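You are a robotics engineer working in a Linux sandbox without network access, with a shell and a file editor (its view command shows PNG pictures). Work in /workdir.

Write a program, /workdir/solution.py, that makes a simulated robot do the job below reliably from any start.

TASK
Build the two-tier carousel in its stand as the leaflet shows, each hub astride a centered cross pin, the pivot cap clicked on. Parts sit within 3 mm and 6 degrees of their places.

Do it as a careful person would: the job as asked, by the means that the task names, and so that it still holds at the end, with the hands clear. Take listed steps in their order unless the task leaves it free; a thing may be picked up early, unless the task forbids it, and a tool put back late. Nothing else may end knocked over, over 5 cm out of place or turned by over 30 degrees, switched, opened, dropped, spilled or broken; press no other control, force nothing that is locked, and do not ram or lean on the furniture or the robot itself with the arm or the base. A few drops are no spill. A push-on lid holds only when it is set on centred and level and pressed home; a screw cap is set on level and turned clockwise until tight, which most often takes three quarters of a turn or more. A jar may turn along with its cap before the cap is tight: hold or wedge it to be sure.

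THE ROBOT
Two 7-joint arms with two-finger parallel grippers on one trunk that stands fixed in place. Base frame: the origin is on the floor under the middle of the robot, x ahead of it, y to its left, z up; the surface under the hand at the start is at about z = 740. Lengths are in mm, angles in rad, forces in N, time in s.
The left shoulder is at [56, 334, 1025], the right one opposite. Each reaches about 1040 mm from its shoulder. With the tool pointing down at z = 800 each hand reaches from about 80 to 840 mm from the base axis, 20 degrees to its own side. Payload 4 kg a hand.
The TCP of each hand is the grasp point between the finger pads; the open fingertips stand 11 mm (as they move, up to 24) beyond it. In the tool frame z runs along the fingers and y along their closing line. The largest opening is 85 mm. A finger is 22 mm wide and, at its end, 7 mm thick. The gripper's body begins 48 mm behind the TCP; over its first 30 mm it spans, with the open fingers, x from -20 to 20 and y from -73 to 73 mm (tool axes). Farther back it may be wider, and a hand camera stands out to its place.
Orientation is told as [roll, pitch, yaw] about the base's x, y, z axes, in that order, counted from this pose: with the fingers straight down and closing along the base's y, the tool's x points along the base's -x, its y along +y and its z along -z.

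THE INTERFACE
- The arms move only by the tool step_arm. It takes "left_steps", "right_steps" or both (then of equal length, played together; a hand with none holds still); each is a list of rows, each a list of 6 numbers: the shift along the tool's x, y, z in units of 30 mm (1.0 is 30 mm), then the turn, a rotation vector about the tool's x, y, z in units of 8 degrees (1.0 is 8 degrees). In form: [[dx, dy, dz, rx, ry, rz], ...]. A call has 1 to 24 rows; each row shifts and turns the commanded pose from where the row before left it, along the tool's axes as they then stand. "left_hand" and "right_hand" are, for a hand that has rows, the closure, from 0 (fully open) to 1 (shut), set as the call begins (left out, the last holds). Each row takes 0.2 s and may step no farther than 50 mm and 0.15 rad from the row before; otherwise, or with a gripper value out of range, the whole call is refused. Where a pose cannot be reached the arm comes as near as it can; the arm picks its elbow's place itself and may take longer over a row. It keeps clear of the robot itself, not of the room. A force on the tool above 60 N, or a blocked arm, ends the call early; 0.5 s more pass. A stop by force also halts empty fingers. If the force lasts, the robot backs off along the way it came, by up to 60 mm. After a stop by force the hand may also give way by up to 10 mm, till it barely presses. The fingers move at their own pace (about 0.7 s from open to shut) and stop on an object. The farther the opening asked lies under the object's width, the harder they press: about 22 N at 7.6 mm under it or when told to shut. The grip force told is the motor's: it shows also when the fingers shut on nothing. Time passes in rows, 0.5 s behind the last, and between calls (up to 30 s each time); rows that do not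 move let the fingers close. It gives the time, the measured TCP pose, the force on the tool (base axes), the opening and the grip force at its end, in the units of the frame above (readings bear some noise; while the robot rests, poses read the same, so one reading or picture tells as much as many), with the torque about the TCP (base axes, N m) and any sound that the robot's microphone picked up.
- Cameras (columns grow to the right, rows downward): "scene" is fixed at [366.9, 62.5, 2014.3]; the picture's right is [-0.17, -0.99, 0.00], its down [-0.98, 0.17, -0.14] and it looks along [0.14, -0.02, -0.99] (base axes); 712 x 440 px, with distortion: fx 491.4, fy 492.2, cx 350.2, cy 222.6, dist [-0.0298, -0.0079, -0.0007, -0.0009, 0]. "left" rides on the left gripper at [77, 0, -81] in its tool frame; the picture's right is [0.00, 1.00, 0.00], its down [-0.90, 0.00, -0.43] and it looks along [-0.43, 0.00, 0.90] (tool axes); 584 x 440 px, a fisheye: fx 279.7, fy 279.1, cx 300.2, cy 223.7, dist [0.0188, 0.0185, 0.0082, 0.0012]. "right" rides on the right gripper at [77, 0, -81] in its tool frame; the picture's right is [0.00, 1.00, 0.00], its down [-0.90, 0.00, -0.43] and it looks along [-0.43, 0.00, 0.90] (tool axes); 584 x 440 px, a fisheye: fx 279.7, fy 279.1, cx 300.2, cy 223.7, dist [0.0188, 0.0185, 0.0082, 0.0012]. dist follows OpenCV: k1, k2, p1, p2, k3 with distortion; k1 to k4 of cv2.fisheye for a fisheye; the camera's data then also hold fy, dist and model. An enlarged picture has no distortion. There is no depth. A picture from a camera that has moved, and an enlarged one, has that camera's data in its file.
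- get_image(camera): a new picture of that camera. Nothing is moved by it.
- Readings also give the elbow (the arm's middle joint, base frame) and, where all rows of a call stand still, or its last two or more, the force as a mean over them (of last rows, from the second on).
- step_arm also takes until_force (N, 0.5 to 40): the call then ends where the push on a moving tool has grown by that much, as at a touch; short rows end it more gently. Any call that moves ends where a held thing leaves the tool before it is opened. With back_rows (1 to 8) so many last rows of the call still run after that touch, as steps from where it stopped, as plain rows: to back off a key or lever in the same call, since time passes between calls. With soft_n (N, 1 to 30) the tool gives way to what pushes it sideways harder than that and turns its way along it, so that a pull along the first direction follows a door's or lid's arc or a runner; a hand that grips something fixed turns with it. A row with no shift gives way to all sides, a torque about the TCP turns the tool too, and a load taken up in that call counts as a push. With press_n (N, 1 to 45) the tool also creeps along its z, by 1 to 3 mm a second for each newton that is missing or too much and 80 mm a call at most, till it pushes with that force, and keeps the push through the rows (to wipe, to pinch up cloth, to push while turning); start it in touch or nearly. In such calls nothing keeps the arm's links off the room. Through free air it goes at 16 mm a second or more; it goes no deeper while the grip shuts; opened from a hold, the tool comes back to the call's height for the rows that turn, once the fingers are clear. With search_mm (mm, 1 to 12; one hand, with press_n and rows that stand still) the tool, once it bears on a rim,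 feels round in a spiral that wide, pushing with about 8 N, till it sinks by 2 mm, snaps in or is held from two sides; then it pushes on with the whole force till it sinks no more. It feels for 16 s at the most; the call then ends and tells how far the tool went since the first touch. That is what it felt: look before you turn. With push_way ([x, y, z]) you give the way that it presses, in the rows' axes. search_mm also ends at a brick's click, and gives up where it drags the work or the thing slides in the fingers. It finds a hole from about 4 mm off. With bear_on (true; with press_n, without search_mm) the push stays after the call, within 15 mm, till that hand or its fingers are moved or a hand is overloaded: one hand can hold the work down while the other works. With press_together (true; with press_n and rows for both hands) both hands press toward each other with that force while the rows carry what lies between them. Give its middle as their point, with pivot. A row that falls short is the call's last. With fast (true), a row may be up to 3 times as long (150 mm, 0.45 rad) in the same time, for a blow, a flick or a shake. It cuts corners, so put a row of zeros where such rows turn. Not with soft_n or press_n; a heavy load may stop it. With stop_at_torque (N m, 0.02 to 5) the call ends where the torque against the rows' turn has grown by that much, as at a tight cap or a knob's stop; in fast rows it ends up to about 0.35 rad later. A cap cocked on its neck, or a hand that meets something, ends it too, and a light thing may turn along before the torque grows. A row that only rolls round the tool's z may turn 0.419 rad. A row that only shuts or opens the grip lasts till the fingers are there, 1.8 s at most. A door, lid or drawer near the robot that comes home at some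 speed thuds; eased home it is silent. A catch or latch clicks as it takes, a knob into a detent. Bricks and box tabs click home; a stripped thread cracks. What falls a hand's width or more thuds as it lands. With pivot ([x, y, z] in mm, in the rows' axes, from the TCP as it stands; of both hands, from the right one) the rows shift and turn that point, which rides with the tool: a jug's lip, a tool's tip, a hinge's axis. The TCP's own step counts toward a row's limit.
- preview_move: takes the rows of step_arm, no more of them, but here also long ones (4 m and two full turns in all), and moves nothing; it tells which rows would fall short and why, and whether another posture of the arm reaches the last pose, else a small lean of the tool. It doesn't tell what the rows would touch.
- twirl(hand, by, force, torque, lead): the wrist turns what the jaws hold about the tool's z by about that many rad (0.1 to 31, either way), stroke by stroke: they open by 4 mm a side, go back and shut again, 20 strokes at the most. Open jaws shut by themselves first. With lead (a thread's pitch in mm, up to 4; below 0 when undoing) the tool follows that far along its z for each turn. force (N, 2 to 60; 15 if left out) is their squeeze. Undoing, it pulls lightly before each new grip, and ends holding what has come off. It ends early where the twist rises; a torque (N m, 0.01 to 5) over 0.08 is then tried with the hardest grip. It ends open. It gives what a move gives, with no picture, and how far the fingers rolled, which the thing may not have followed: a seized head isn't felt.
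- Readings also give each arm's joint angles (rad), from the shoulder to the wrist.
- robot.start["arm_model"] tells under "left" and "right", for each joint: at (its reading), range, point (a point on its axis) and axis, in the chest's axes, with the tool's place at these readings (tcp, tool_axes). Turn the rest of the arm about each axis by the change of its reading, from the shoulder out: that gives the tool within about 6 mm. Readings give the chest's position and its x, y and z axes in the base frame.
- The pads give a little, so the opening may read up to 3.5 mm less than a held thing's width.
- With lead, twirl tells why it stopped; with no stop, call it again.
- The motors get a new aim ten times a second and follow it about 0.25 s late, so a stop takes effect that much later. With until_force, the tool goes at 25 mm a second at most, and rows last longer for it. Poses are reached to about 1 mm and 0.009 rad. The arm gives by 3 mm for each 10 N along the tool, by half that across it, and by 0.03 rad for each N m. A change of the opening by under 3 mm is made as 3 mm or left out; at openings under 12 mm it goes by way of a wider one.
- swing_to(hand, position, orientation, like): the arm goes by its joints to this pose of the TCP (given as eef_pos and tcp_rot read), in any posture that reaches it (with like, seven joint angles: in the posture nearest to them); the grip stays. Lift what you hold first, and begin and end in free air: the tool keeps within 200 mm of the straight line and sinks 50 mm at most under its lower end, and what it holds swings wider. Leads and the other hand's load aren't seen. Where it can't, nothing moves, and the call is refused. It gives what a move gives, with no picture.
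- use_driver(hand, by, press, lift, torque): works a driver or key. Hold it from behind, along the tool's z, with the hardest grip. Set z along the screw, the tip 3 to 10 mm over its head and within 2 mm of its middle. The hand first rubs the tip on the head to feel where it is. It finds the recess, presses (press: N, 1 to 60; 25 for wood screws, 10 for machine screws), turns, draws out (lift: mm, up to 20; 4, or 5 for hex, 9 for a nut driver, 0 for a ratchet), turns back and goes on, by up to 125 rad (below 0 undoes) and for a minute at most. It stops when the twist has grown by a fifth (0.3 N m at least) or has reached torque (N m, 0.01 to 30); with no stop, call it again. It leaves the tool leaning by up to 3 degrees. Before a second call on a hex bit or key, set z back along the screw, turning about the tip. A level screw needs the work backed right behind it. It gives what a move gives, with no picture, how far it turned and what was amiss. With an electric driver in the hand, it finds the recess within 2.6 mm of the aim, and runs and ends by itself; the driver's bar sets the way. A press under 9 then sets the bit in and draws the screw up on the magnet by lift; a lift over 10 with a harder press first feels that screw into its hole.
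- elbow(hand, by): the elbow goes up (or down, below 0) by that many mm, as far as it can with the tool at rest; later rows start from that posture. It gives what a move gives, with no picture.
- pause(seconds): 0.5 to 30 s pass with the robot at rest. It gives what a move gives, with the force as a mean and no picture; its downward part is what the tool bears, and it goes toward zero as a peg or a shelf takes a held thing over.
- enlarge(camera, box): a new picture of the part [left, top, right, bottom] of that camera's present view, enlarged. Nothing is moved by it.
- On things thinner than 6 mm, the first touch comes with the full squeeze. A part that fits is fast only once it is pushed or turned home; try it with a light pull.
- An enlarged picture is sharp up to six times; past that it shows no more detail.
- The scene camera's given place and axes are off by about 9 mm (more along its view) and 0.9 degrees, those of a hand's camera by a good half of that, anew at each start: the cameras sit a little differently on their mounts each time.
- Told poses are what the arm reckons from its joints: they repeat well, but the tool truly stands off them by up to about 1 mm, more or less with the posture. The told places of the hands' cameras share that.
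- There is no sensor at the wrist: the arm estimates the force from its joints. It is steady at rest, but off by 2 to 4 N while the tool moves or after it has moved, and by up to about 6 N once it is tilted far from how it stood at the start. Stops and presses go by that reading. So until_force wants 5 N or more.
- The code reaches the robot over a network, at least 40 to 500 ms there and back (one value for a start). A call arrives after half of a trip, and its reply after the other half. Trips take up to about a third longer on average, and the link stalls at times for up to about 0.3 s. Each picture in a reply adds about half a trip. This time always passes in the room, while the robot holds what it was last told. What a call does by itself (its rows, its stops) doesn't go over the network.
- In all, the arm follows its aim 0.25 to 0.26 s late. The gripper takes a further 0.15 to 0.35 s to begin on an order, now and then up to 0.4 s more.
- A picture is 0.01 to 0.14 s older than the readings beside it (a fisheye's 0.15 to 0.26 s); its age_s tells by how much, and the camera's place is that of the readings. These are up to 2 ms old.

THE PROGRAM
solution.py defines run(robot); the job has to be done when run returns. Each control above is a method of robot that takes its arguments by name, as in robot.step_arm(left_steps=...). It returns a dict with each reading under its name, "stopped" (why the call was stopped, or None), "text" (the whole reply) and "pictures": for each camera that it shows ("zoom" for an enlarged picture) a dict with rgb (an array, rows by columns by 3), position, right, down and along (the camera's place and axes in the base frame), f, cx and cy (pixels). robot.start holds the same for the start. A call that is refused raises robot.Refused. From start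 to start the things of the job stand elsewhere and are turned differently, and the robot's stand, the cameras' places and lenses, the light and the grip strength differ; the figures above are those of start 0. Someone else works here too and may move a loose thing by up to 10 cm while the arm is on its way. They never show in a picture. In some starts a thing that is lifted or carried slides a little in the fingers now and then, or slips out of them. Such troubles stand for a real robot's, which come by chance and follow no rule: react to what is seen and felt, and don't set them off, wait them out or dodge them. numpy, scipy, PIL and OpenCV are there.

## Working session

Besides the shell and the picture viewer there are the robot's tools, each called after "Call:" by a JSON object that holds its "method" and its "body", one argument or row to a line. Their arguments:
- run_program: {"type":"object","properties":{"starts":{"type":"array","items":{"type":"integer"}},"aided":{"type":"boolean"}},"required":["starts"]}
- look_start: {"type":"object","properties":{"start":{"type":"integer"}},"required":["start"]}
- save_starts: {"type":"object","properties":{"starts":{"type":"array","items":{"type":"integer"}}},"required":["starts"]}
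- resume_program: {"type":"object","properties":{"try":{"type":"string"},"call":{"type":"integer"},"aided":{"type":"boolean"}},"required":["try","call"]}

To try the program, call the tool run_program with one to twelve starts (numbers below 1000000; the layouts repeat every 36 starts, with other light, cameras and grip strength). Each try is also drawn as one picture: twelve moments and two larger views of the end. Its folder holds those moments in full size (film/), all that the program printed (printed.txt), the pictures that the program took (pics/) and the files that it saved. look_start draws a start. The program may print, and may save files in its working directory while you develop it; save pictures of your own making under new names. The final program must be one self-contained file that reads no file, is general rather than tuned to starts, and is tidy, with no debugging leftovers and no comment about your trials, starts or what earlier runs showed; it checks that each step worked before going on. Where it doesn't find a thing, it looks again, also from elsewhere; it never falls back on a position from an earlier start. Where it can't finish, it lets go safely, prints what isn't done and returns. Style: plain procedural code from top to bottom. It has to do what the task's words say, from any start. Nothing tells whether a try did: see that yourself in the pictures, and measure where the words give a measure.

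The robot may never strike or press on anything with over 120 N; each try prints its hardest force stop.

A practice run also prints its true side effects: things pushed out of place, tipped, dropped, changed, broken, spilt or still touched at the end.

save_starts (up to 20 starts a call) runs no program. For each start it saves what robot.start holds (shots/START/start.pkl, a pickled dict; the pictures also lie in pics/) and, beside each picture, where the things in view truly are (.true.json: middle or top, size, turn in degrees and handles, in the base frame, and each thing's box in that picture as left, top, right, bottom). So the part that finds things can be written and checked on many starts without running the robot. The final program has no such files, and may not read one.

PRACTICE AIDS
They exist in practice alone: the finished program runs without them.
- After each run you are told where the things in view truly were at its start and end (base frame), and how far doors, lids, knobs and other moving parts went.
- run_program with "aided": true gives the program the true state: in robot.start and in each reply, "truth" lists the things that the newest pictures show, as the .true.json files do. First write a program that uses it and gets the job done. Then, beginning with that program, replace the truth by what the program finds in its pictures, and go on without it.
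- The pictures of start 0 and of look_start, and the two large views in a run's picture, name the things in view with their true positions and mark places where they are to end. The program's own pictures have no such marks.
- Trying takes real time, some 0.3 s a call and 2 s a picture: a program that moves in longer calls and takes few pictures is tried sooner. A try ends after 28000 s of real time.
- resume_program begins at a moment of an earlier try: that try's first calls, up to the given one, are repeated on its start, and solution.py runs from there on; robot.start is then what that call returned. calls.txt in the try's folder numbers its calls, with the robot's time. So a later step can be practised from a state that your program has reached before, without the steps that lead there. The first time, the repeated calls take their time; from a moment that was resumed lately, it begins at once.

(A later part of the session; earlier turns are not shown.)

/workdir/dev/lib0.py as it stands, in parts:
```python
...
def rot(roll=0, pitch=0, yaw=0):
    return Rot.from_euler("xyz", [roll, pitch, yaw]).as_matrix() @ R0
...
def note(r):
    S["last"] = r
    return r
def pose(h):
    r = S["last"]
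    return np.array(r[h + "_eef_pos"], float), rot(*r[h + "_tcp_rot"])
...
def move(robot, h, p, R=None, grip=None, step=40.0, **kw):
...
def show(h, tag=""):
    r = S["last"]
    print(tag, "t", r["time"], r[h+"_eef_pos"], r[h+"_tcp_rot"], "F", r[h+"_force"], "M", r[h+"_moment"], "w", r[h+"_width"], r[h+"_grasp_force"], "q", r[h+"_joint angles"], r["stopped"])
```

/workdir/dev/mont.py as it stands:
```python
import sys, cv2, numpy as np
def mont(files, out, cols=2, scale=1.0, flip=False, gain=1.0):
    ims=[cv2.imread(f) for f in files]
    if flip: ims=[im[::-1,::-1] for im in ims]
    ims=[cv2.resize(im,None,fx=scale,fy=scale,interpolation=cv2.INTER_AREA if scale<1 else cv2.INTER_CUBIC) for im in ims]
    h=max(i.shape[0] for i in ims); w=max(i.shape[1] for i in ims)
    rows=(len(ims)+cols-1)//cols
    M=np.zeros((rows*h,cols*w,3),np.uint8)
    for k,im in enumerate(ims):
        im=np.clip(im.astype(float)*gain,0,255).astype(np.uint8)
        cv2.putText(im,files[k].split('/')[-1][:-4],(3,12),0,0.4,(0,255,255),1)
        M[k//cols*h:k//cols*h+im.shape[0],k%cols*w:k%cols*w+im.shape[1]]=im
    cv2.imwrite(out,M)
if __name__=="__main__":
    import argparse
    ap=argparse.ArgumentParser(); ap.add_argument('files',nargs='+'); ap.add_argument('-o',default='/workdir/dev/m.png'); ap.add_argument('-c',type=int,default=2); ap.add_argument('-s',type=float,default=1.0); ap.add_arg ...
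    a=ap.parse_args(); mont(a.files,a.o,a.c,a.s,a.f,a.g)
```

View /workdir/dev/m.png

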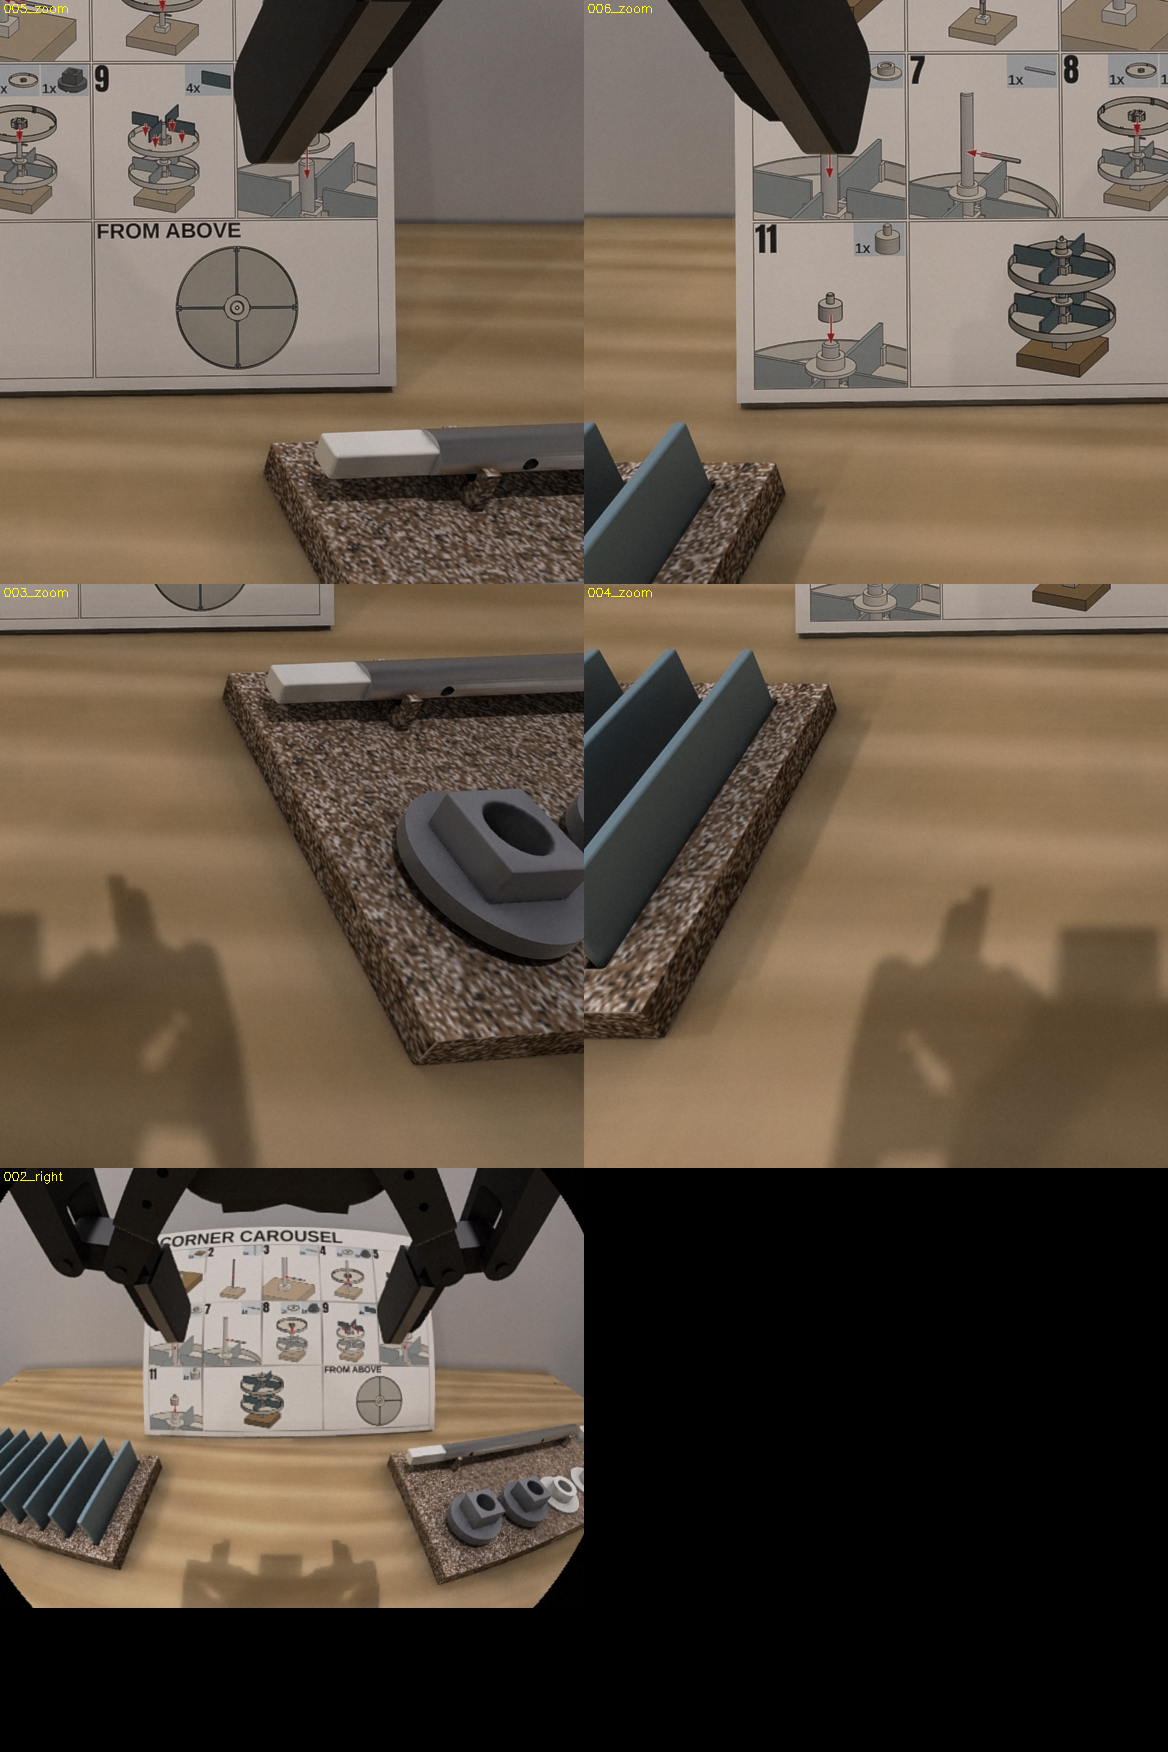

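```bash
cd /workdir && P=runs/004_start0/pics; python3 dev/mont.py -f $P/009_right.png $P/010_zoom.png $P/013_right.png $P/014_zoom.png -c 2; cat $P/010_zoom.json
```

```text
{"position": [622.7, -161.4, 982.0], "right": [-0.001, 1.0, 0.0028], "down": [0.9006, -0.0003, 0.4348], "along": [0.4348, 0.0029, -0.9006], "f": 462.5, "cx": 292.2, "cy": 310.7, "age_s": 0.212}
```

View /workdir/dev/m.png

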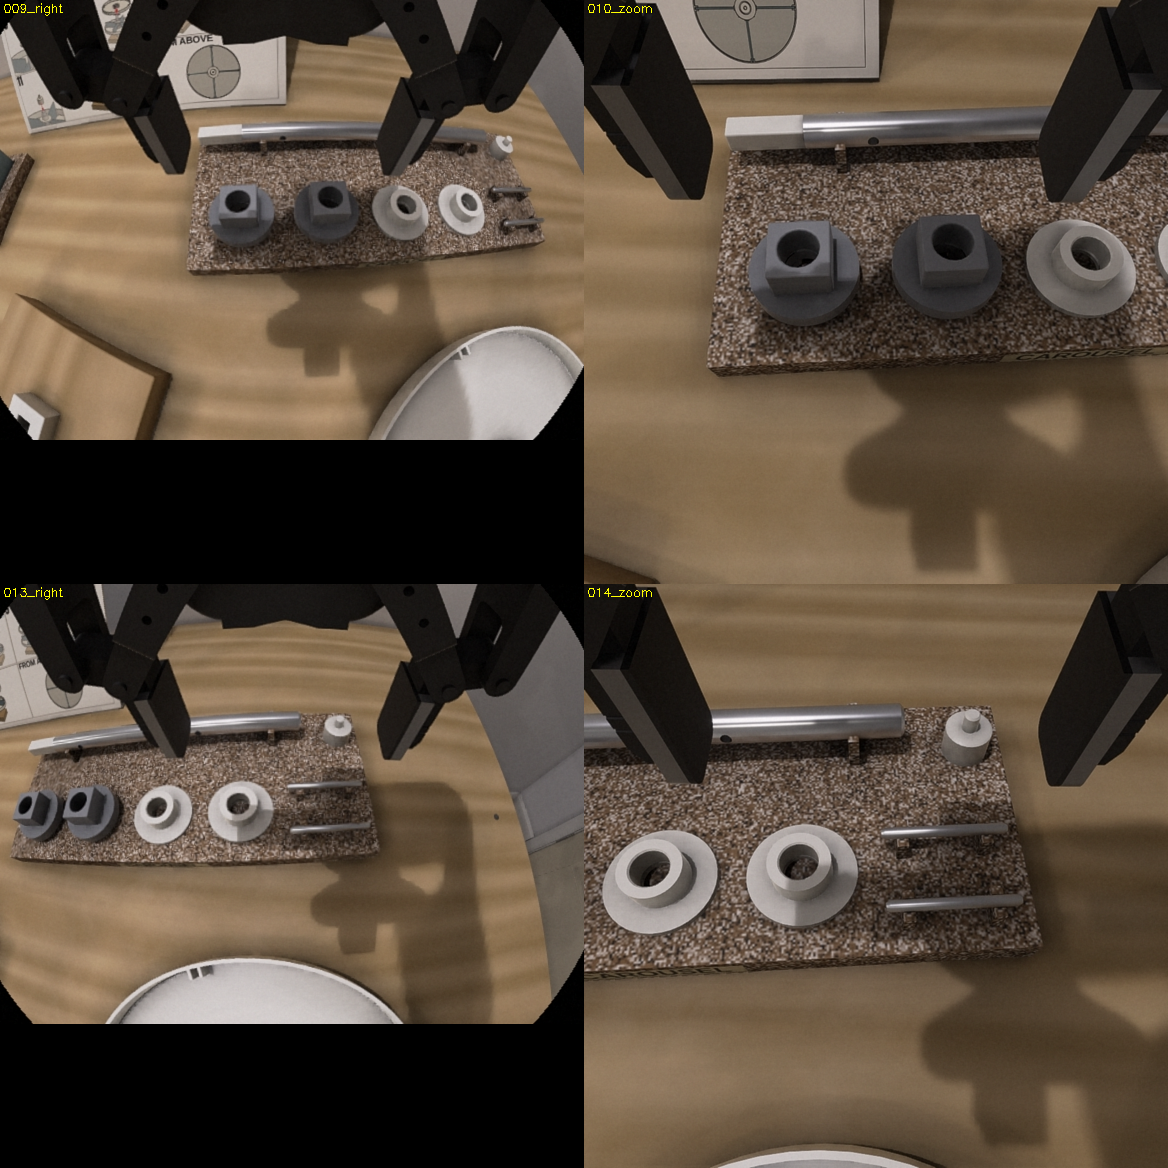

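```bash
cd /workdir && cat >> dev/lib0.py <<'EOF'
FISH = {}
def hand_cam(h):
    c = FISH[h]
    p, R = pose(h)
    Rc = R @ np.array([[0, 1, 0], [-0.9017, 0, -0.4323], [-0.4323, 0, 0.9017]]).T
    return p + R @ np.array([77, 0, -81.0]), Rc, c
def fish_px(h, P):
    pos, Rc, c = hand_cam(h)
    v = (np.atleast_2d(P) - pos) @ Rc
    r = np.hypot(v[:, 0], v[:, 1]); th = np.arctan2(r, v[:, 2]); k = c["dist"]
    td = th * (1 + k[0] * th**2 + k[1] * th**4 + k[2] * th**6 + k[3] * th**8)
    return np.c_[c["cx"] + c["f"] * td * v[:, 0] / np.maximum(r, 1e-9), c["cy"] + c["fy"] * td * v[:, 1] / np.maximum(r, 1e-9)]
def zoom(robot, h, P, half):
    pos, Rc, c = hand_cam(h)
    u, v = fish_px(h, np.array(P, float))[0]
    s = max(half * c["f"] / np.linalg.norm(P - pos), 20)
    box = [max(0, u - s), max(0, v - s), min(584, u + s), min(440, v + s)]
    r = robot.enlarge(camera=h, box=[int(round(b)) for b in box])
    print("zoom", P, r["text"], r["pictures"]["zoom"]["f"])
    return r
def init(robot):
    note(robot.start)
    for h in ("left", "right"): FISH[h] = robot.start["pictures"][h]
EOF
cat dev/lib0.py > solution.py && cat >> solution.py <<'EOF'
def run(robot):
    init(robot)
    r = move(robot, "right", [760, 60, 1010], rot(0, -0.85, 0)); show("right")
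    robot.get_image(camera="right")
    for box in ([190,130,280,220],[260,130,350,220],[320,130,410,220],[190,200,280,290],[260,200,350,290],[320,200,410,290]):
        r = robot.enlarge(camera="right", box=box)
    # stand
    r = move(robot, "right", [560, 46, 900], rot(0, 0.44, 0)); show("right")
    zoom(robot, "right", np.array([530,46,796.]), 35)
    r = move(robot, "right", [520, 46, 850], rot(0, -0.5, 0)); show("right")
    zoom(robot, "right", np.array([530,46,796.]), 35)
    print(r["truth"])
    # hub from side
    r = move(robot, "right", [600, -125, 900], rot(0, -0.5, 0)); show("right")
    r = move(robot, "right", [670, -150, 812], rot(0, -0.8, 0)); show("right")
    print(zoom(robot, "right", np.array([731,-125,778.]), 35)["truth"])
    zoom(robot, "right", np.array([736,-197,778.]), 35)
    r = move(robot, "right", [670, -150, 900], rot(0, -0.5, 0)); show("right")
    r = move(robot, "right", [700, -410, 900], rot(0, -0.5, 0)); show("right")
    r = move(robot, "right", [700, -410, 830], rot(0, -0.7, 0)); show("right")
    print(zoom(robot, "right", np.array([743,-420,775.]), 45)["truth"])
    zoom(robot, "right", np.array([835,-440,775.]), 25)
    r = move(robot, "right", [600, -410, 900], rot(0, 0, 0)); show("right")
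    r = move(robot, "right", [500, -360, 850], rot(0, 0.2, 0)); show("right")
    zoom(robot, "right", np.array([481,-360,760.]), 45)
    zoom(robot, "right", np.array([481+130*math.cos(math.radians(110)),-360+130*math.sin(math.radians(110)),760.]), 25)
EOF
```

```text
(no output)
```

Call:
{"method": "run_program", "body": {
  "starts": [0],
  "aided": true
}}

```text
start 0: the program ran to its end; ended at 29 s after 25 calls; force stops 0; side effects: none; picture: runs/005_start0/film.png
truly, at the start (base frame, mm): carousel stand middle [530.0, 46.0, 768.0], turned 164.0 degrees; carousel pole middle [823.0, -237.0, 781.0], turned 3.0 degrees; cross pin middle [723.0, -421.0, 775.0], turned -87.0 degrees; tray hub middle [731.0, -125.0, 778.0], turned -87.0 degrees; carousel tray middle [481.0, 442.0, 753.0], turned -121.0 degrees; tray partition middle [765.0, 486.0, 771.0], turned 0.0 degrees; tray partition middle [765.0, 450.0, 771.0], turned 0.0 degrees; tray partition middle [765.0, 414.0, 771.0], turned 0.0 degrees; tray partition middle [765.0, 378.0, 771.0], turned 0.0 degrees; retaining collar middle [740.0, -271.0, 769.0], turned -87.0 degrees; cross pin middle [763.0, -418.0, 775.0], turned -87.0 degrees; tray hub middle [736.0, -197.0, 778.0], turned -87.0 degrees; carousel tray middle [481.0, -360.0, 753.0], turned 20.0 degrees; tray partition middle [765.0, 342.0, 771.0], turned 0.0 degrees; tray partition middle [765.0, 306.0, 771.0], turned 0.0 degrees; tray partition middle [765.0, 270.0, 771.0], turned 0.0 degrees
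truly, at the end (base frame, mm): carousel stand middle [530.0, 46.0, 768.0], turned 164.0 degrees; carousel pole middle [823.0, -237.0, 781.0], turned 3.0 degrees; cross pin middle [723.0, -421.0, 775.0], turned -87.0 degrees; tray hub middle [731.0, -125.0, 778.0], turned -87.0 degrees; carousel tray middle [481.0, 442.0, 753.0], turned -121.0 degrees; tray partition middle [765.0, 486.0, 771.0], turned 0.0 degrees; tray partition middle [765.0, 450.0, 771.0], turned 0.0 degrees; tray partition middle [765.0, 414.0, 771.0], turned 0.0 degrees; tray partition middle [765.0, 378.0, 771.0], turned 0.0 degrees; retaining collar middle [740.0, -271.0, 769.0], turned -87.0 degrees; cross pin middle [763.0, -418.0, 775.0], turned -87.0 degrees; tray hub middle [736.0, -197.0, 778.0], turned -87.0 degrees; carousel tray middle [481.0, -360.0, 753.0], turned 20.0 degrees; tray partition middle [765.0, 342.0, 771.0], turned 0.0 degrees; tray partition middle [765.0, 306.0, 771.0], turned 0.0 degrees; tray partition middle [765.0, 270.0, 771.0], turned 0.0 degrees
6.0, 6.0], 'yaw': -87.0, 'tilt': 0, 'foot_top_z': [772.0, 778.0]}, {'name': 'tray hub', 'centre': [731.0, -125.0, 778.0], 'size': [56.0, 56.0, 36.0], 'yaw': -87.0, 'tilt': 0, 'foot_top_z': [760.0, 796.0]}, {'name': 'carousel tray', 'centre': [481.0, 442.0, 753.0], 'size': [280.0, 280.0, 26.0], 'yaw': -121.0, 'tilt': 0, 'foot_top_z': [740.0, 766.0]}, {'name': 'tray partition', 'centre': [765.0, 486.0, 771.0], 'size': [113.0, 5.0, 50.0], 'yaw': 0.0, 'tilt': 0, 'foot_top_z': [746.0, 796.0]}, {'name': 'tray partition', 'centre': [765.0, 450.0, 771.0], 'size': [113.0, 5.0, 50.0], 'yaw': 0.0, 'tilt': 0, 'foot_top_z': [746.0, 796.0]}, {'name': 'tray partition', 'centre': [765.0, 414.0, 771.0], 'size': [113.0, 5.0, 50.0], 'yaw':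 0.0, 'tilt': 0, 'foot_top_z': [746.0, 796.0]}, {'name': 'tray partition', 'centre': [765.0, 378.0, 771.0], 'size': [113.0, 5.0, 50.0], 'yaw': 0.0, 'tilt': 0, 'foot_top_z': [746.0, 796.0]}, {'name': 'retaining collar', 'centre': [740.0, -271.0, 769.0], 'size': [58.0, 58.0, 18.0], 'yaw': -87.0, 'tilt': 0, 'foot_top_z': [760.0, 778.0]}, {'name': 'cross pin', 'centre': [763.0, -418.0, 775.0], 'size': [66.0, 6.0, 6.0], 'yaw': -87.0, 'tilt': 0, 'foot_top_z': [772.0, 778.0]}, {'name': 'tray hub', 'centre': [736.0, -197.0, 778.0], 'size': [56.0, 56.0, 36.0], 'yaw': -87.0, 'tilt': 0, 'foot_top_z': [760.0, 796.0]}, {'name': 'carousel tray', 'centre': [481.0, -360.0, 753.0], 'size': [280.0, 280.0, 26.0], 'yaw': 20.0, 'tilt': 0, 'foot_top_z': [740.0, 766.0]}, {'name': 'tray partition', 'centre': [765.0, 342.0, 771.0], 'size': [113.0, 5.0, 50.0], 'yaw': 0.0, 'tilt': 0, 'foot_top_z': [746.0, 796.0]}, {'name': 'tray partition', 'centre': [765.0, 306.0, 771.0], 'size': [113.0, 5.0, 50.0], 'yaw': 0.0, 'tilt': 0, 'foot_top_z': [746.0, 796.0]}, {'name': 'tray partition', 'centre': [765.0, 270.0, 771.0], 'size': [113.0, 5.0, 50.0], 'yaw': 0.0, 'tilt': 0, 'foot_top_z': [746.0, 796.0]}]
zoom [ 835. -440.  775.] 7.79 times; it has an f, cx and cy of its own 2178.6
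 t 26.7 [600.1, -409.7, 900.1] [0.0, -0.003, -0.002] F [1.0, -1.1, -0.8] M [0.23, 0.12, 0.18] w 85.1 0.0 q [-0.565, 0.833, -0.822, 1.34, 0.614, 1.227, 2.845] None
 t 28.3 [500.0, -360.2, 850.4] [-0.005, 0.201, 0.002] F [2.0, -1.1, 0.5] M [0.35, 0.32, 0.08] w 85.1 0.1 q [-0.517, 0.827, -0.799, 1.576, 0.572, 1.211, 2.707] None
zoom [ 481. -360.  760.] 4.21 times; it has an f, cx and cy of its own 1177.6
zoom [ 436.53738137 -237.8399593   760.        ] 5.86 times; it has an f, cx and cy of its own 1640.1
```

```bash
cd /workdir && P=runs/005_start0/pics; ls $P | grep png | tr '\n' ' '; python3 dev/mont.py -f -g 1.3 -s 0.85 $P/005_zoom.png $P/004_zoom.png $P/003_zoom.png $P/008_zoom.png $P/007_zoom.png $P/006_zoom.png -c 3; cut -c1-250 runs/005_start0/printed.txt | grep -v name
```

```text
000_left.png 000_right.png 000_scene.png 002_right.png 003_zoom.png 004_zoom.png 005_zoom.png 006_zoom.png 008_zoom.png 009_zoom.png 011_zoom.png 014_zoom.png 017_zoom.png 018_zoom.png 024_zoom.png 025_zoom.png 029_zoom.png 030_zoom.png  t 3.0 [760.0, 60.4, 1011.0] [0.002, -0.85, 0.0] F [0.3, -2.8, -1.0] M [0.12, -0.04, 0.1] w 85.1 0.0 q [0.812, 0.829, 0.264, 1.058, 0.534, 0.651, 2.115] None
 t 9.1 [595.5, 49.0, 919.6] [0.0, 0.203, -0.002] F [1.2, -0.4, 0.1] M [0.23, 0.11, 0.22] w 85.1 0.2 q [0.559, 1.278, -0.15, 0.054, 0.03, 1.979, 2.534] None
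zoom [530.  46. 796.] 5.96 times; it has an f, cx and cy of its own 1667.3
 t 12.5 [519.8, 46.2, 850.7] [0.005, -0.501, -0.005] F [0.3, -0.7, -0.7] M [0.15, -0.06, 0.01] w 85.1 0.1 q [1.077, 0.705, 0.318, 1.688, 0.382, 0.466, 1.955] None
zoom [530.  46. 796.] 4.19 times; it has an f, cx and cy of its own 1172.3
 t 15.1 [601.0, -124.9, 899.9] [-0.007, -0.501, 0.007] F [0.0, -2.2, -2.0] M [0.25, -0.22, 0.31] w 85.1 0.1 q [0.569, 0.534, 0.127, 1.794, 0.422, 0.4, 2.316] None
 t 16.8 [669.4, -149.8, 811.7] [0.004, -0.792, -0.002] F [1.1, -1.5, -2.1] M [0.09, -0.21, 0.2] w 85.1 0.1 q [0.874, 0.899, 0.67, 1.944, 0.305, -0.307, 2.21] None
zoom [ 731. -125.  778.] 4.97 times; it has an f, cx and cy of its own 1389.1
zoom [ 736. -197.  778.] 5.01 times; it has an f, cx and cy of its own 1401.1
 t 19.4 [669.6, -149.6, 900.3] [0.0, -0.506, -0.001] F [1.7, -0.4, -1.0] M [0.0, 0.14, 0.21] w 85.1 0.1 q [0.382, 0.627, 0.016, 1.611, 0.391, 0.459, 2.454] None
 t 21.7 [700.4, -410.0, 900.0] [0.004, -0.498, -0.003] F [1.0, 0.0, -2.6] M [-0.17, -0.05, 0.1] w 85.1 0.0 q [-0.501, 0.714, -0.559, 1.574, 0.62, 0.496, 2.805] None
 t 23.2 [700.2, -411.4, 829.7] [-0.005, -0.7, 0.005] F [0.3, -0.5, -1.8] M [0.03, -0.11, 0.09] w 85.1 0.0 q [-0.147, 0.742, 0.056, 1.852, 0.794, -0.208, 2.484] None
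zoom [ 743. -420.  775.] 3.67 times; it has an f, cx and cy of its own 1026.8
zoom [ 835. -440.  775.] 7.79 times; it has an f, cx and cy of its own 2178.6
 t 26.7 [600.1, -409.7, 900.1] [0.0, -0.003, -0.002] F [1.0, -1.1, -0.8] M [0.23, 0.12, 0.18] w 85.1 0.0 q [-0.565, 0.833, -0.822, 1.34, 0.614, 1.227, 2.845] None
 t 28.3 [500.0, -360.2, 850.4] [-0.005, 0.201, 0.002] F [2.0, -1.1, 0.5] M [0.35, 0.32, 0.08] w 85.1 0.1 q [-0.517, 0.827, -0.799, 1.576, 0.572, 1.211, 2.707] None
zoom [ 481. -360.  760.] 4.21 times; it has an f, cx and cy of its own 1177.6
zoom [ 436.53738137 -237.8399593   760.        ] 5.86 times; it has an f, cx and cy of its own 1640.1[ WARN:0@0.083] global loadsave.cpp:275 findDecoder imread_('runs/005_start0/pics/007_zoom.png'): can't open/read file: check file path/integrity
Traceback (most recent call last):
  File "/workdir/dev/mont.py", line 17, in <module>
    a=ap.parse_args(); mont(a.files,a.o,a.c,a.s,a.f,a.g)
                       ~~~~^^^^^^^^^^^^^^^^^^^^^^^^^^^^^
  File "/workdir/dev/mont.py", line 4, in mont
    if flip: ims=[im[::-1,::-1] for im in ims]
                  ~~^^^^^^^^^^^
TypeError: 'NoneType' object is not subscriptable
```

View /workdir/dev/m.png

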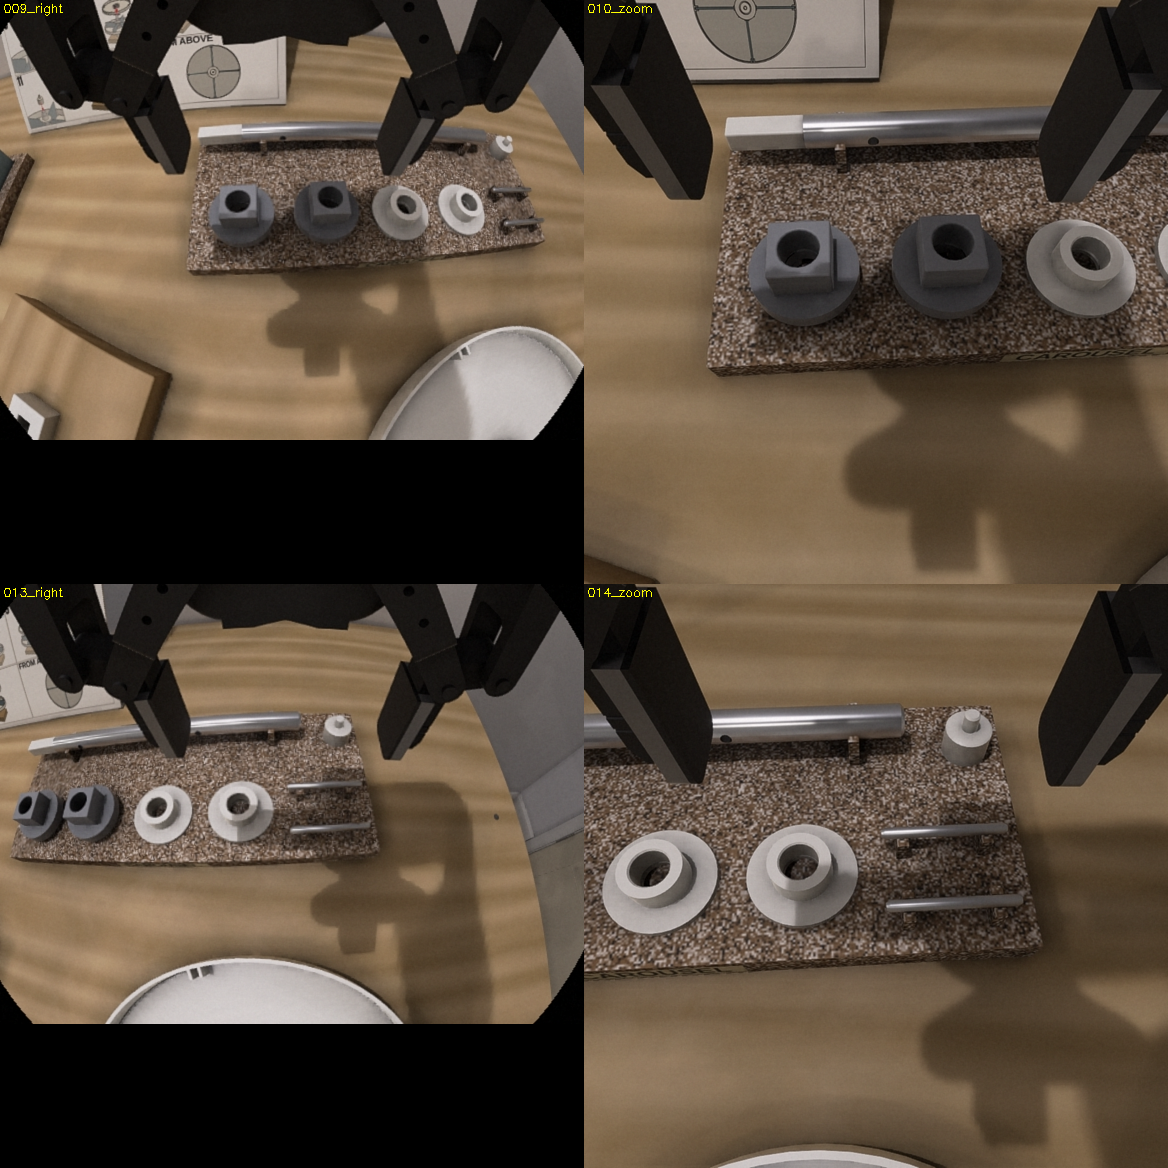

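```bash
cd /workdir && P=runs/005_start0/pics; rm dev/m.png; python3 dev/mont.py -f -g 1.3 -s 0.8 $P/005_zoom.png $P/004_zoom.png $P/003_zoom.png $P/009_zoom.png $P/008_zoom.png $P/006_zoom.png -c 3;  python3 dev/mont.py -f -g 1.3 -s 0.75 $P/011_zoom.png $P/014_zoom.png $P/017_zoom.png $P/018_zoom.png $P/024_zoom.png $P/025_zoom.png $P/029_zoom.png $P/030_zoom.png -c 4 -o dev/m2.png
```

```text
(no output)
```

View /workdir/dev/m.png

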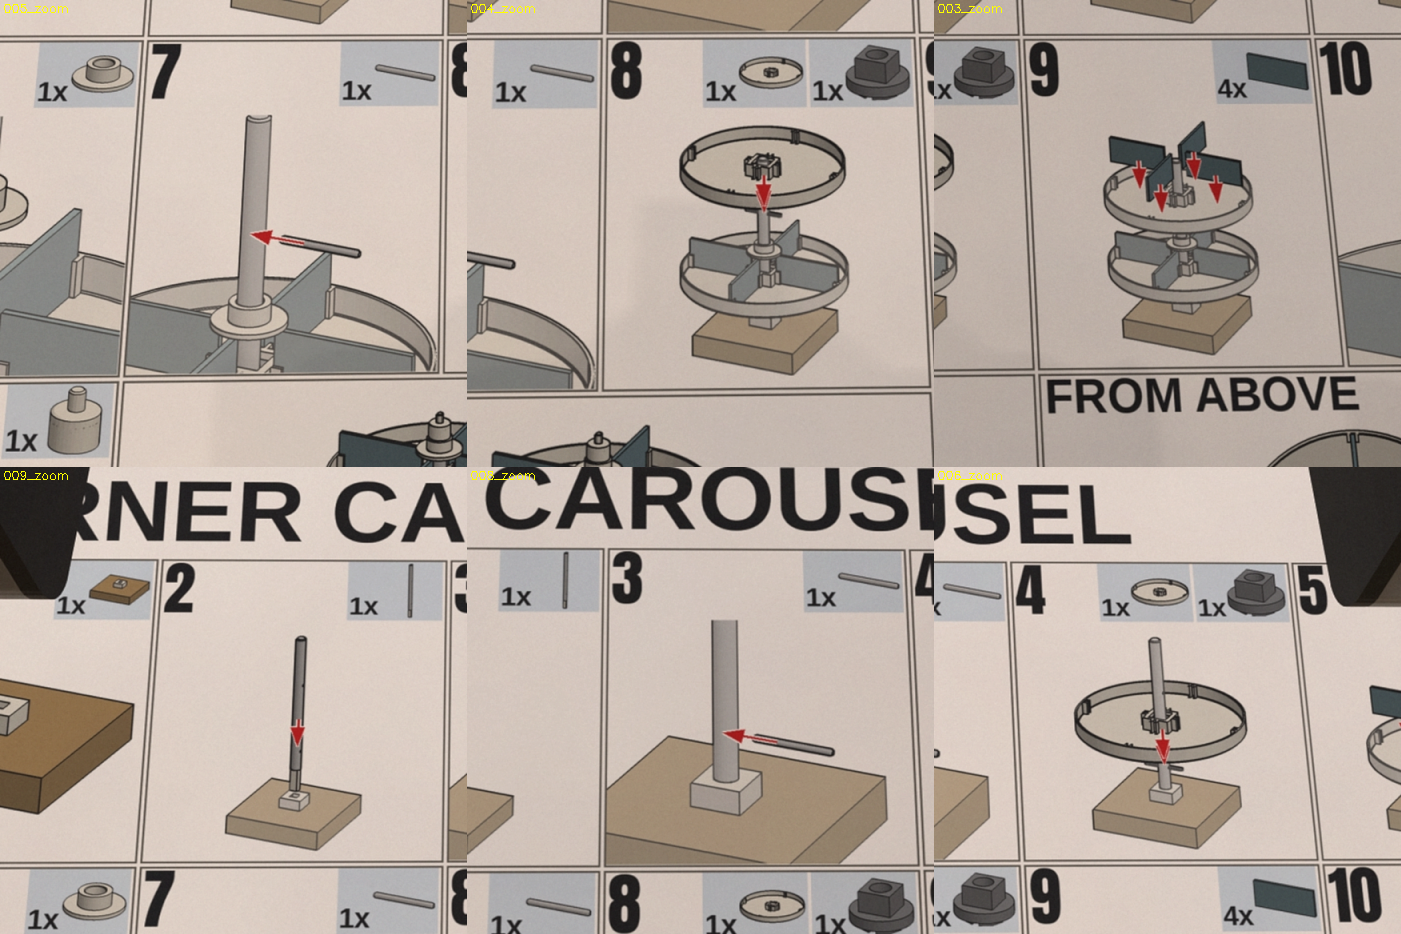

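View /workdir/dev/m2.png

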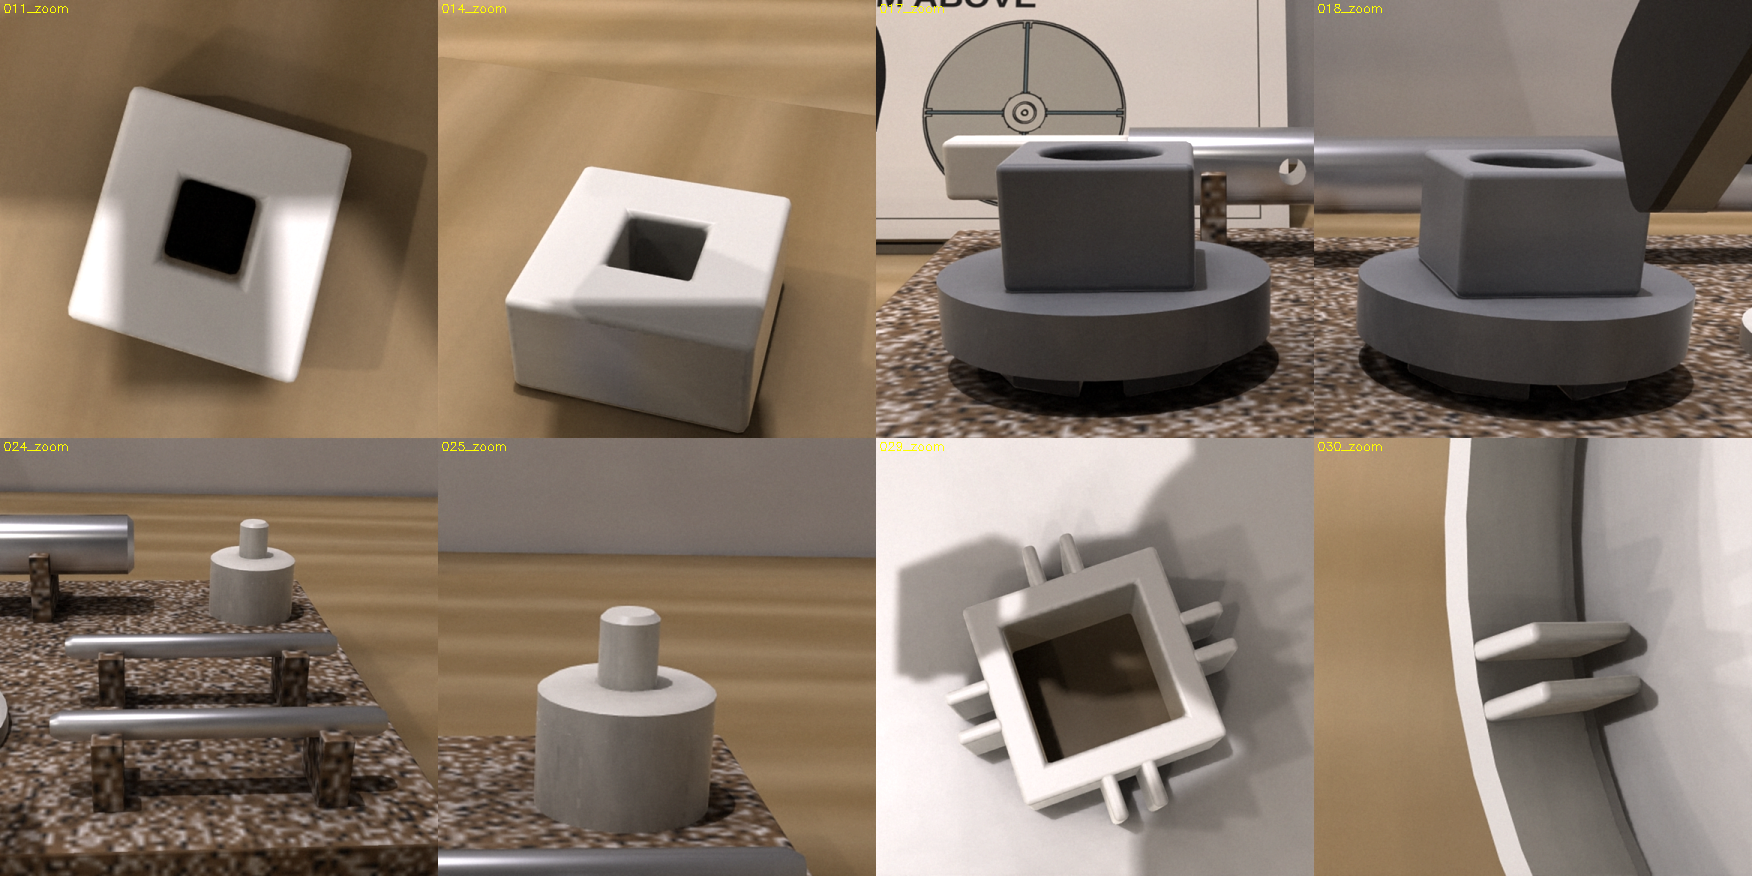

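```bash
cd /workdir && python3 - <<'EOF'
import json,pickle,numpy as np
for s in range(20):
    d={}
    for c in ('scene','left','right'):
        for t in json.load(open(f'/workdir/shots/{s}/pics/000_{c}.true.json'))['things']:
            d[(t['name'],tuple(t['centre']))]=t
    g=lambda n:[(int(t['centre'][0]),int(t['centre'][1]),int(t['yaw'])) for k,t in sorted(d.items(),key=lambda kt:kt[0][1][1]) if k[0]==n]
    st=pickle.load(open(f'/workdir/shots/{s}/start.pkl','rb'))
    sc=st['pictures']['scene']
    p=g('tray partition')
    print(s,'st',g('carousel stand'),'po',g('carousel pole'),'tr',g('carousel tray'),'pa',p[0],p[-1][1],'pin',g('cross pin')[0], 'z',[t['foot_top_z'][0] for k,t in d.items() if k[0]=='carousel stand'], 'sz',sorted(set(tuple(t['size']) for t in d.values()))if s<1 else hash(tuple(sorted(set(tuple(t['size']) for t in d.values()))))%1000)
    print('     cam',np.round(sc['position']),np.round(sc['along'],2),np.round(sc['right'],2),sc['f'],'chest',st['chest position'], 'L',np.round(st['left_eef_pos']),'R',np.round(st['right_eef_pos']), st['pictures']['left']['f'], st['pictures']['right']['f'])
EOF
python3 dev/mont.py -s 0.5 -c 5 $(for s in $(seq 0 19); do echo shots/$s/pics/000_scene.png; done)
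```

```text
0 st [(530, 46, 164)] po [(823, -237, 3)] tr [(481, -360, 20), (481, 442, -121)] pa (765, 270, 0) 486 pin (723, -421, -87) z [740.0] sz [(19.0, 19.0, 323.0), (56.0, 56.0, 36.0), (58.0, 58.0, 18.0), (66.0, 6.0, 6.0), (113.0, 5.0, 50.0), (180.0, 180.0, 56.0), (280.0, 280.0, 26.0)]
     cam [ 367.   62. 2014.] [ 0.14 -0.02 -0.99] [-0.17 -0.99  0.  ] 491.4 chest [-0.1, -0.0, 1024.7] L [ 449.  307. 1051.] R [ 374.  -39. 1072.] 279.7 279.7
1 st [(489, -49, 60)] po [(777, -365, 0)] tr [(430, -444, 125), (420, 308, -146)] pa (719, 119, 1) 335 pin (669, -543, -90) z [740.0] sz 461
     cam [  96. -203. 2336.] [ 0.25  0.08 -0.97] [ 0.3  -0.95  0.  ] 581.4 chest [-0.1, -0.2, 1024.8] L [ 307.  576. 1056.] R [ 422. -183. 1082.] 279.7 279.7
2 st [(364, -95, -41)] po [(671, -375, -5)] tr [(340, -408, -91), (335, 274, 125)] pa (615, 120, 0) 336 pin (585, -546, -95) z [740.0] sz 461
     cam [   0. -390. 2200.] [ 0.27  0.2  -0.94] [ 0.6 -0.8  0. ] 556.0 chest [-0.0, 0.0, 1024.8] L [ 505.  201. 1018.] R [ 420. -187. 1091.] 279.7 279.7
3 st [(470, -72, -153)] po [(836, -303, -1)] tr [(496, -409, 27), (489, 381, -100)] pa (765, 170, 0) 386 pin (762, -479, -91) z [740.0] sz 461
     cam [  68.   65. 2273.] [ 0.33 -0.03 -0.94] [-0.09 -1.    0.  ] 581.4 chest [-0.1, -0.0, 1024.8] L [ 468.  276. 1020.] R [ 446. -113. 1038.] 279.7 279.7
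4 st [(505, -86, 102)] po [(827, -340, 3)] tr [(493, -420, 160), (495, 320, -174)] pa (765, 170, 0) 386 pin (726, -523, -87) z [740.0] sz 461
     cam [ 401. -139. 1971.] [ 0.11  0.07 -0.99] [ 0.52 -0.85  0.  ] 430.5 chest [-0.2, 0.0, 1024.8] L [ 411.  206. 1082.] R [ 506. -197. 1000.] 279.7 279.7
5 st [(424, 64, 91)] po [(775, -262, 0)] tr [(414, -407, -109), (404, 404, -37)] pa (715, 220, 0) 436 pin (665, -440, -90) z [740.0] sz 461
     cam [ 345.  384. 1961.] [ 0.09 -0.28 -0.95] [-0.95 -0.31  0.  ] 407.4 chest [-0.1, 0.0, 1024.8] L [ 456.  294. 1065.] R [ 373.  -44. 1083.] 279.7 279.7
6 st [(517, 8, 121)] po [(842, -210, 0)] tr [(504, -367, 172), (510, 456, 79)] pa (775, 268, 0) 484 pin (733, -388, -90) z [740.0] sz 461
     cam [ 364. -282. 1956.] [ 0.12  0.23 -0.97] [ 0.88 -0.48  0.  ] 374.3 chest [-0.0, -0.2, 1024.8] L [ 261.  615. 1055.] R [ 525. -137. 1014.] 279.7 279.7
7 st [(414, -157, 81)] po [(780, -404, -2)] tr [(462, -492, -101), (439, 162, 165)] pa (716, 70, -5) 285 pin (704, -579, -92) z [740.0] sz 461
     cam [ 310. -316. 1998.] [ 0.15  0.13 -0.98] [ 0.66 -0.75  0.  ] 427.0 chest [-0.0, -0.1, 1025.0] L [ 446.  606. 1074.] R [ 466. -279. 1091.] 279.7 279.7
8 st [(333, -160, 5)] po [(657, -441, -2)] tr [(354, -420, 87), (342, 200, -170)] pa (614, 70, -2) 286 pin (581, -616, -92) z [740.0] sz 461
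     cam [  20.  -69. 1854.] [ 0.36 -0.04 -0.93] [-0.12 -0.99  0.  ] 512.3 chest [0.2, -0.0, 1024.9] L [ 524.  146. 1006.] R [ 455. -297. 1047.] 279.7 279.7
9 st [(344, -154, -124)] po [(671, -442, 0)] tr [(325, -563, 156), (366, 251, 176)] pa (616, 67, -3) 283 pin (560, -620, -90) z [740.0] sz 461
     cam [ 181. -321. 1990.] [ 0.13  0.12 -0.98] [ 0.68 -0.73  0.  ] 378.6 chest [0.1, -0.2, 1024.7] L [ 449.   98. 1047.] R [ 463. -286. 1037.] 279.7 279.7
10 st [(508, -75, 68)] po [(825, -312, 0)] tr [(494, -466, 68), (491, 281, 0)] pa (765, 167, -5) 382 pin (715, -490, -90) z [740.0] sz 461
     cam [-118. -613. 2126.] [ 0.38  0.35 -0.86] [ 0.68 -0.73  0.  ] 507.4 chest [-0.1, -0.0, 1024.9] L [ 395.  662. 1030.] R [ 510. -189. 1011.] 279.7 279.7
11 st [(477, -11, -19)] po [(788, -320, -2)] tr [(444, -404, -159), (415, 324, -160)] pa (719, 169, -7) 383 pin (713, -495, -92) z [740.0] sz 461
     cam [ 179.  -58. 1934.] [ 0.28 -0.   -0.96] [-0.01 -1.    0.  ] 543.8 chest [0.0, -0.1, 1024.8] L [ 482.  250. 1019.] R [ 332. -546. 1068.] 279.7 279.7
12 st [(455, -25, -17)] po [(778, -200, 1)] tr [(440, -350, 149), (418, 483, 63)] pa (717, 267, 0) 483 pin (671, -379, -89) z [740.0] sz 461
     cam [ 137. -136. 2324.] [ 0.2   0.13 -0.97] [ 0.54 -0.84  0.  ] 556.4 chest [0.0, -0.0, 1024.8] L [ 446.  311. 1061.] R [ 464. -576. 1037.] 279.7 279.7
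13 st [(489, -69, 82)] po [(805, -275, 6)] tr [(471, -363, 5), (489, 298, 116)] pa (765, 220, 0) 436 pin (715, -463, -84) z [740.0] sz 461
     cam [ 359. -135. 1920.] [ 0.22  0.14 -0.97] [ 0.53 -0.85  0.  ] 493.7 chest [0.1, -0.2, 1024.6] L [ 475.  264. 1074.] R [ 530. -119. 1006.] 279.7 279.7
14 st [(456, 81, 6)] po [(776, -173, 2)] tr [(403, -275, -32), (428, 427, 136)] pa (715, 270, 0) 486 pin (672, -354, -88) z [740.0] sz 461
     cam [ 318. -273. 1935.] [ 0.11  0.23 -0.97] [ 0.9  -0.43  0.  ] 371.6 chest [-0.0, 0.1, 1024.7] L [ 461.  415. 1095.] R [ 376.  -14. 1092.] 279.7 279.7
15 st [(399, 4, 38)] po [(728, -212, 4)] tr [(402, -356, -173), (398, 340, -84)] pa (656, 217, 4) 433 pin (631, -396, -86) z [740.0] sz 461
     cam [   67. -1401.  1936.] [ 0.22  0.74 -0.63] [ 0.96 -0.29  0.  ] 581.4 chest [0.1, 0.1, 1024.7] L [522. 347. 996.] R [ 453.  -78. 1037.] 279.7 279.7
16 st [(444, 59, 177)] po [(831, -222, -4)] tr [(493, -306, -166), (528, 425, -85)] pa (770, 220, 0) 436 pin (748, -394, -94) z [740.0] sz 461
     cam [1.800e+02 1.000e+00 2.263e+03] [ 0.25 -0.02 -0.97] [-0.08 -1.    0.  ] 581.4 chest [0.0, 0.0, 1024.8] L [ 491.  390. 1022.] R [ 372.  -49. 1095.] 279.7 279.7
17 st [(332, -29, -1)] po [(723, -307, -4)] tr [(401, -427, -174), (387, 334, -63)] pa (665, 120, 0) 336 pin (642, -480, -94) z [740.0] sz 461
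     cam [ 300.   94. 1960.] [ 0.06 -0.11 -0.99] [-0.86 -0.51  0.  ] 387.5 chest [-0.1, 0.0, 1024.8] L [ 477.  261. 1092.] R [ 418. -191. 1084.] 279.7 279.7
18 st [(383, -147, 180)] po [(770, -436, 0)] tr [(462, -453, -83), (431, 172, 159)] pa (715, 70, 0) 286 pin (659, -614, -90) z [740.0] sz 461
     cam [ 302.  306. 2003.] [ 0.16 -0.34 -0.92] [-0.9  -0.43  0.  ] 510.3 chest [-0.1, -0.1, 1024.7] L [ 440.  614. 1052.] R [ 468. -277. 1059.] 279.7 279.7
19 st [(366, 7, -10)] po [(676, -178, 3)] tr [(361, -378, 170), (345, 350, -176)] pa (615, 270, 0) 486 pin (576, -361, -87) z [740.0] sz 461
     cam [ 234. -368. 1879.] [ 0.17  0.27 -0.95] [ 0.85 -0.53  0.  ] 358.8 chest [0.0, 0.2, 1024.8] L [ 478.  406. 1022.] R [ 374.  -41. 1083.] 279.7 279.7
```

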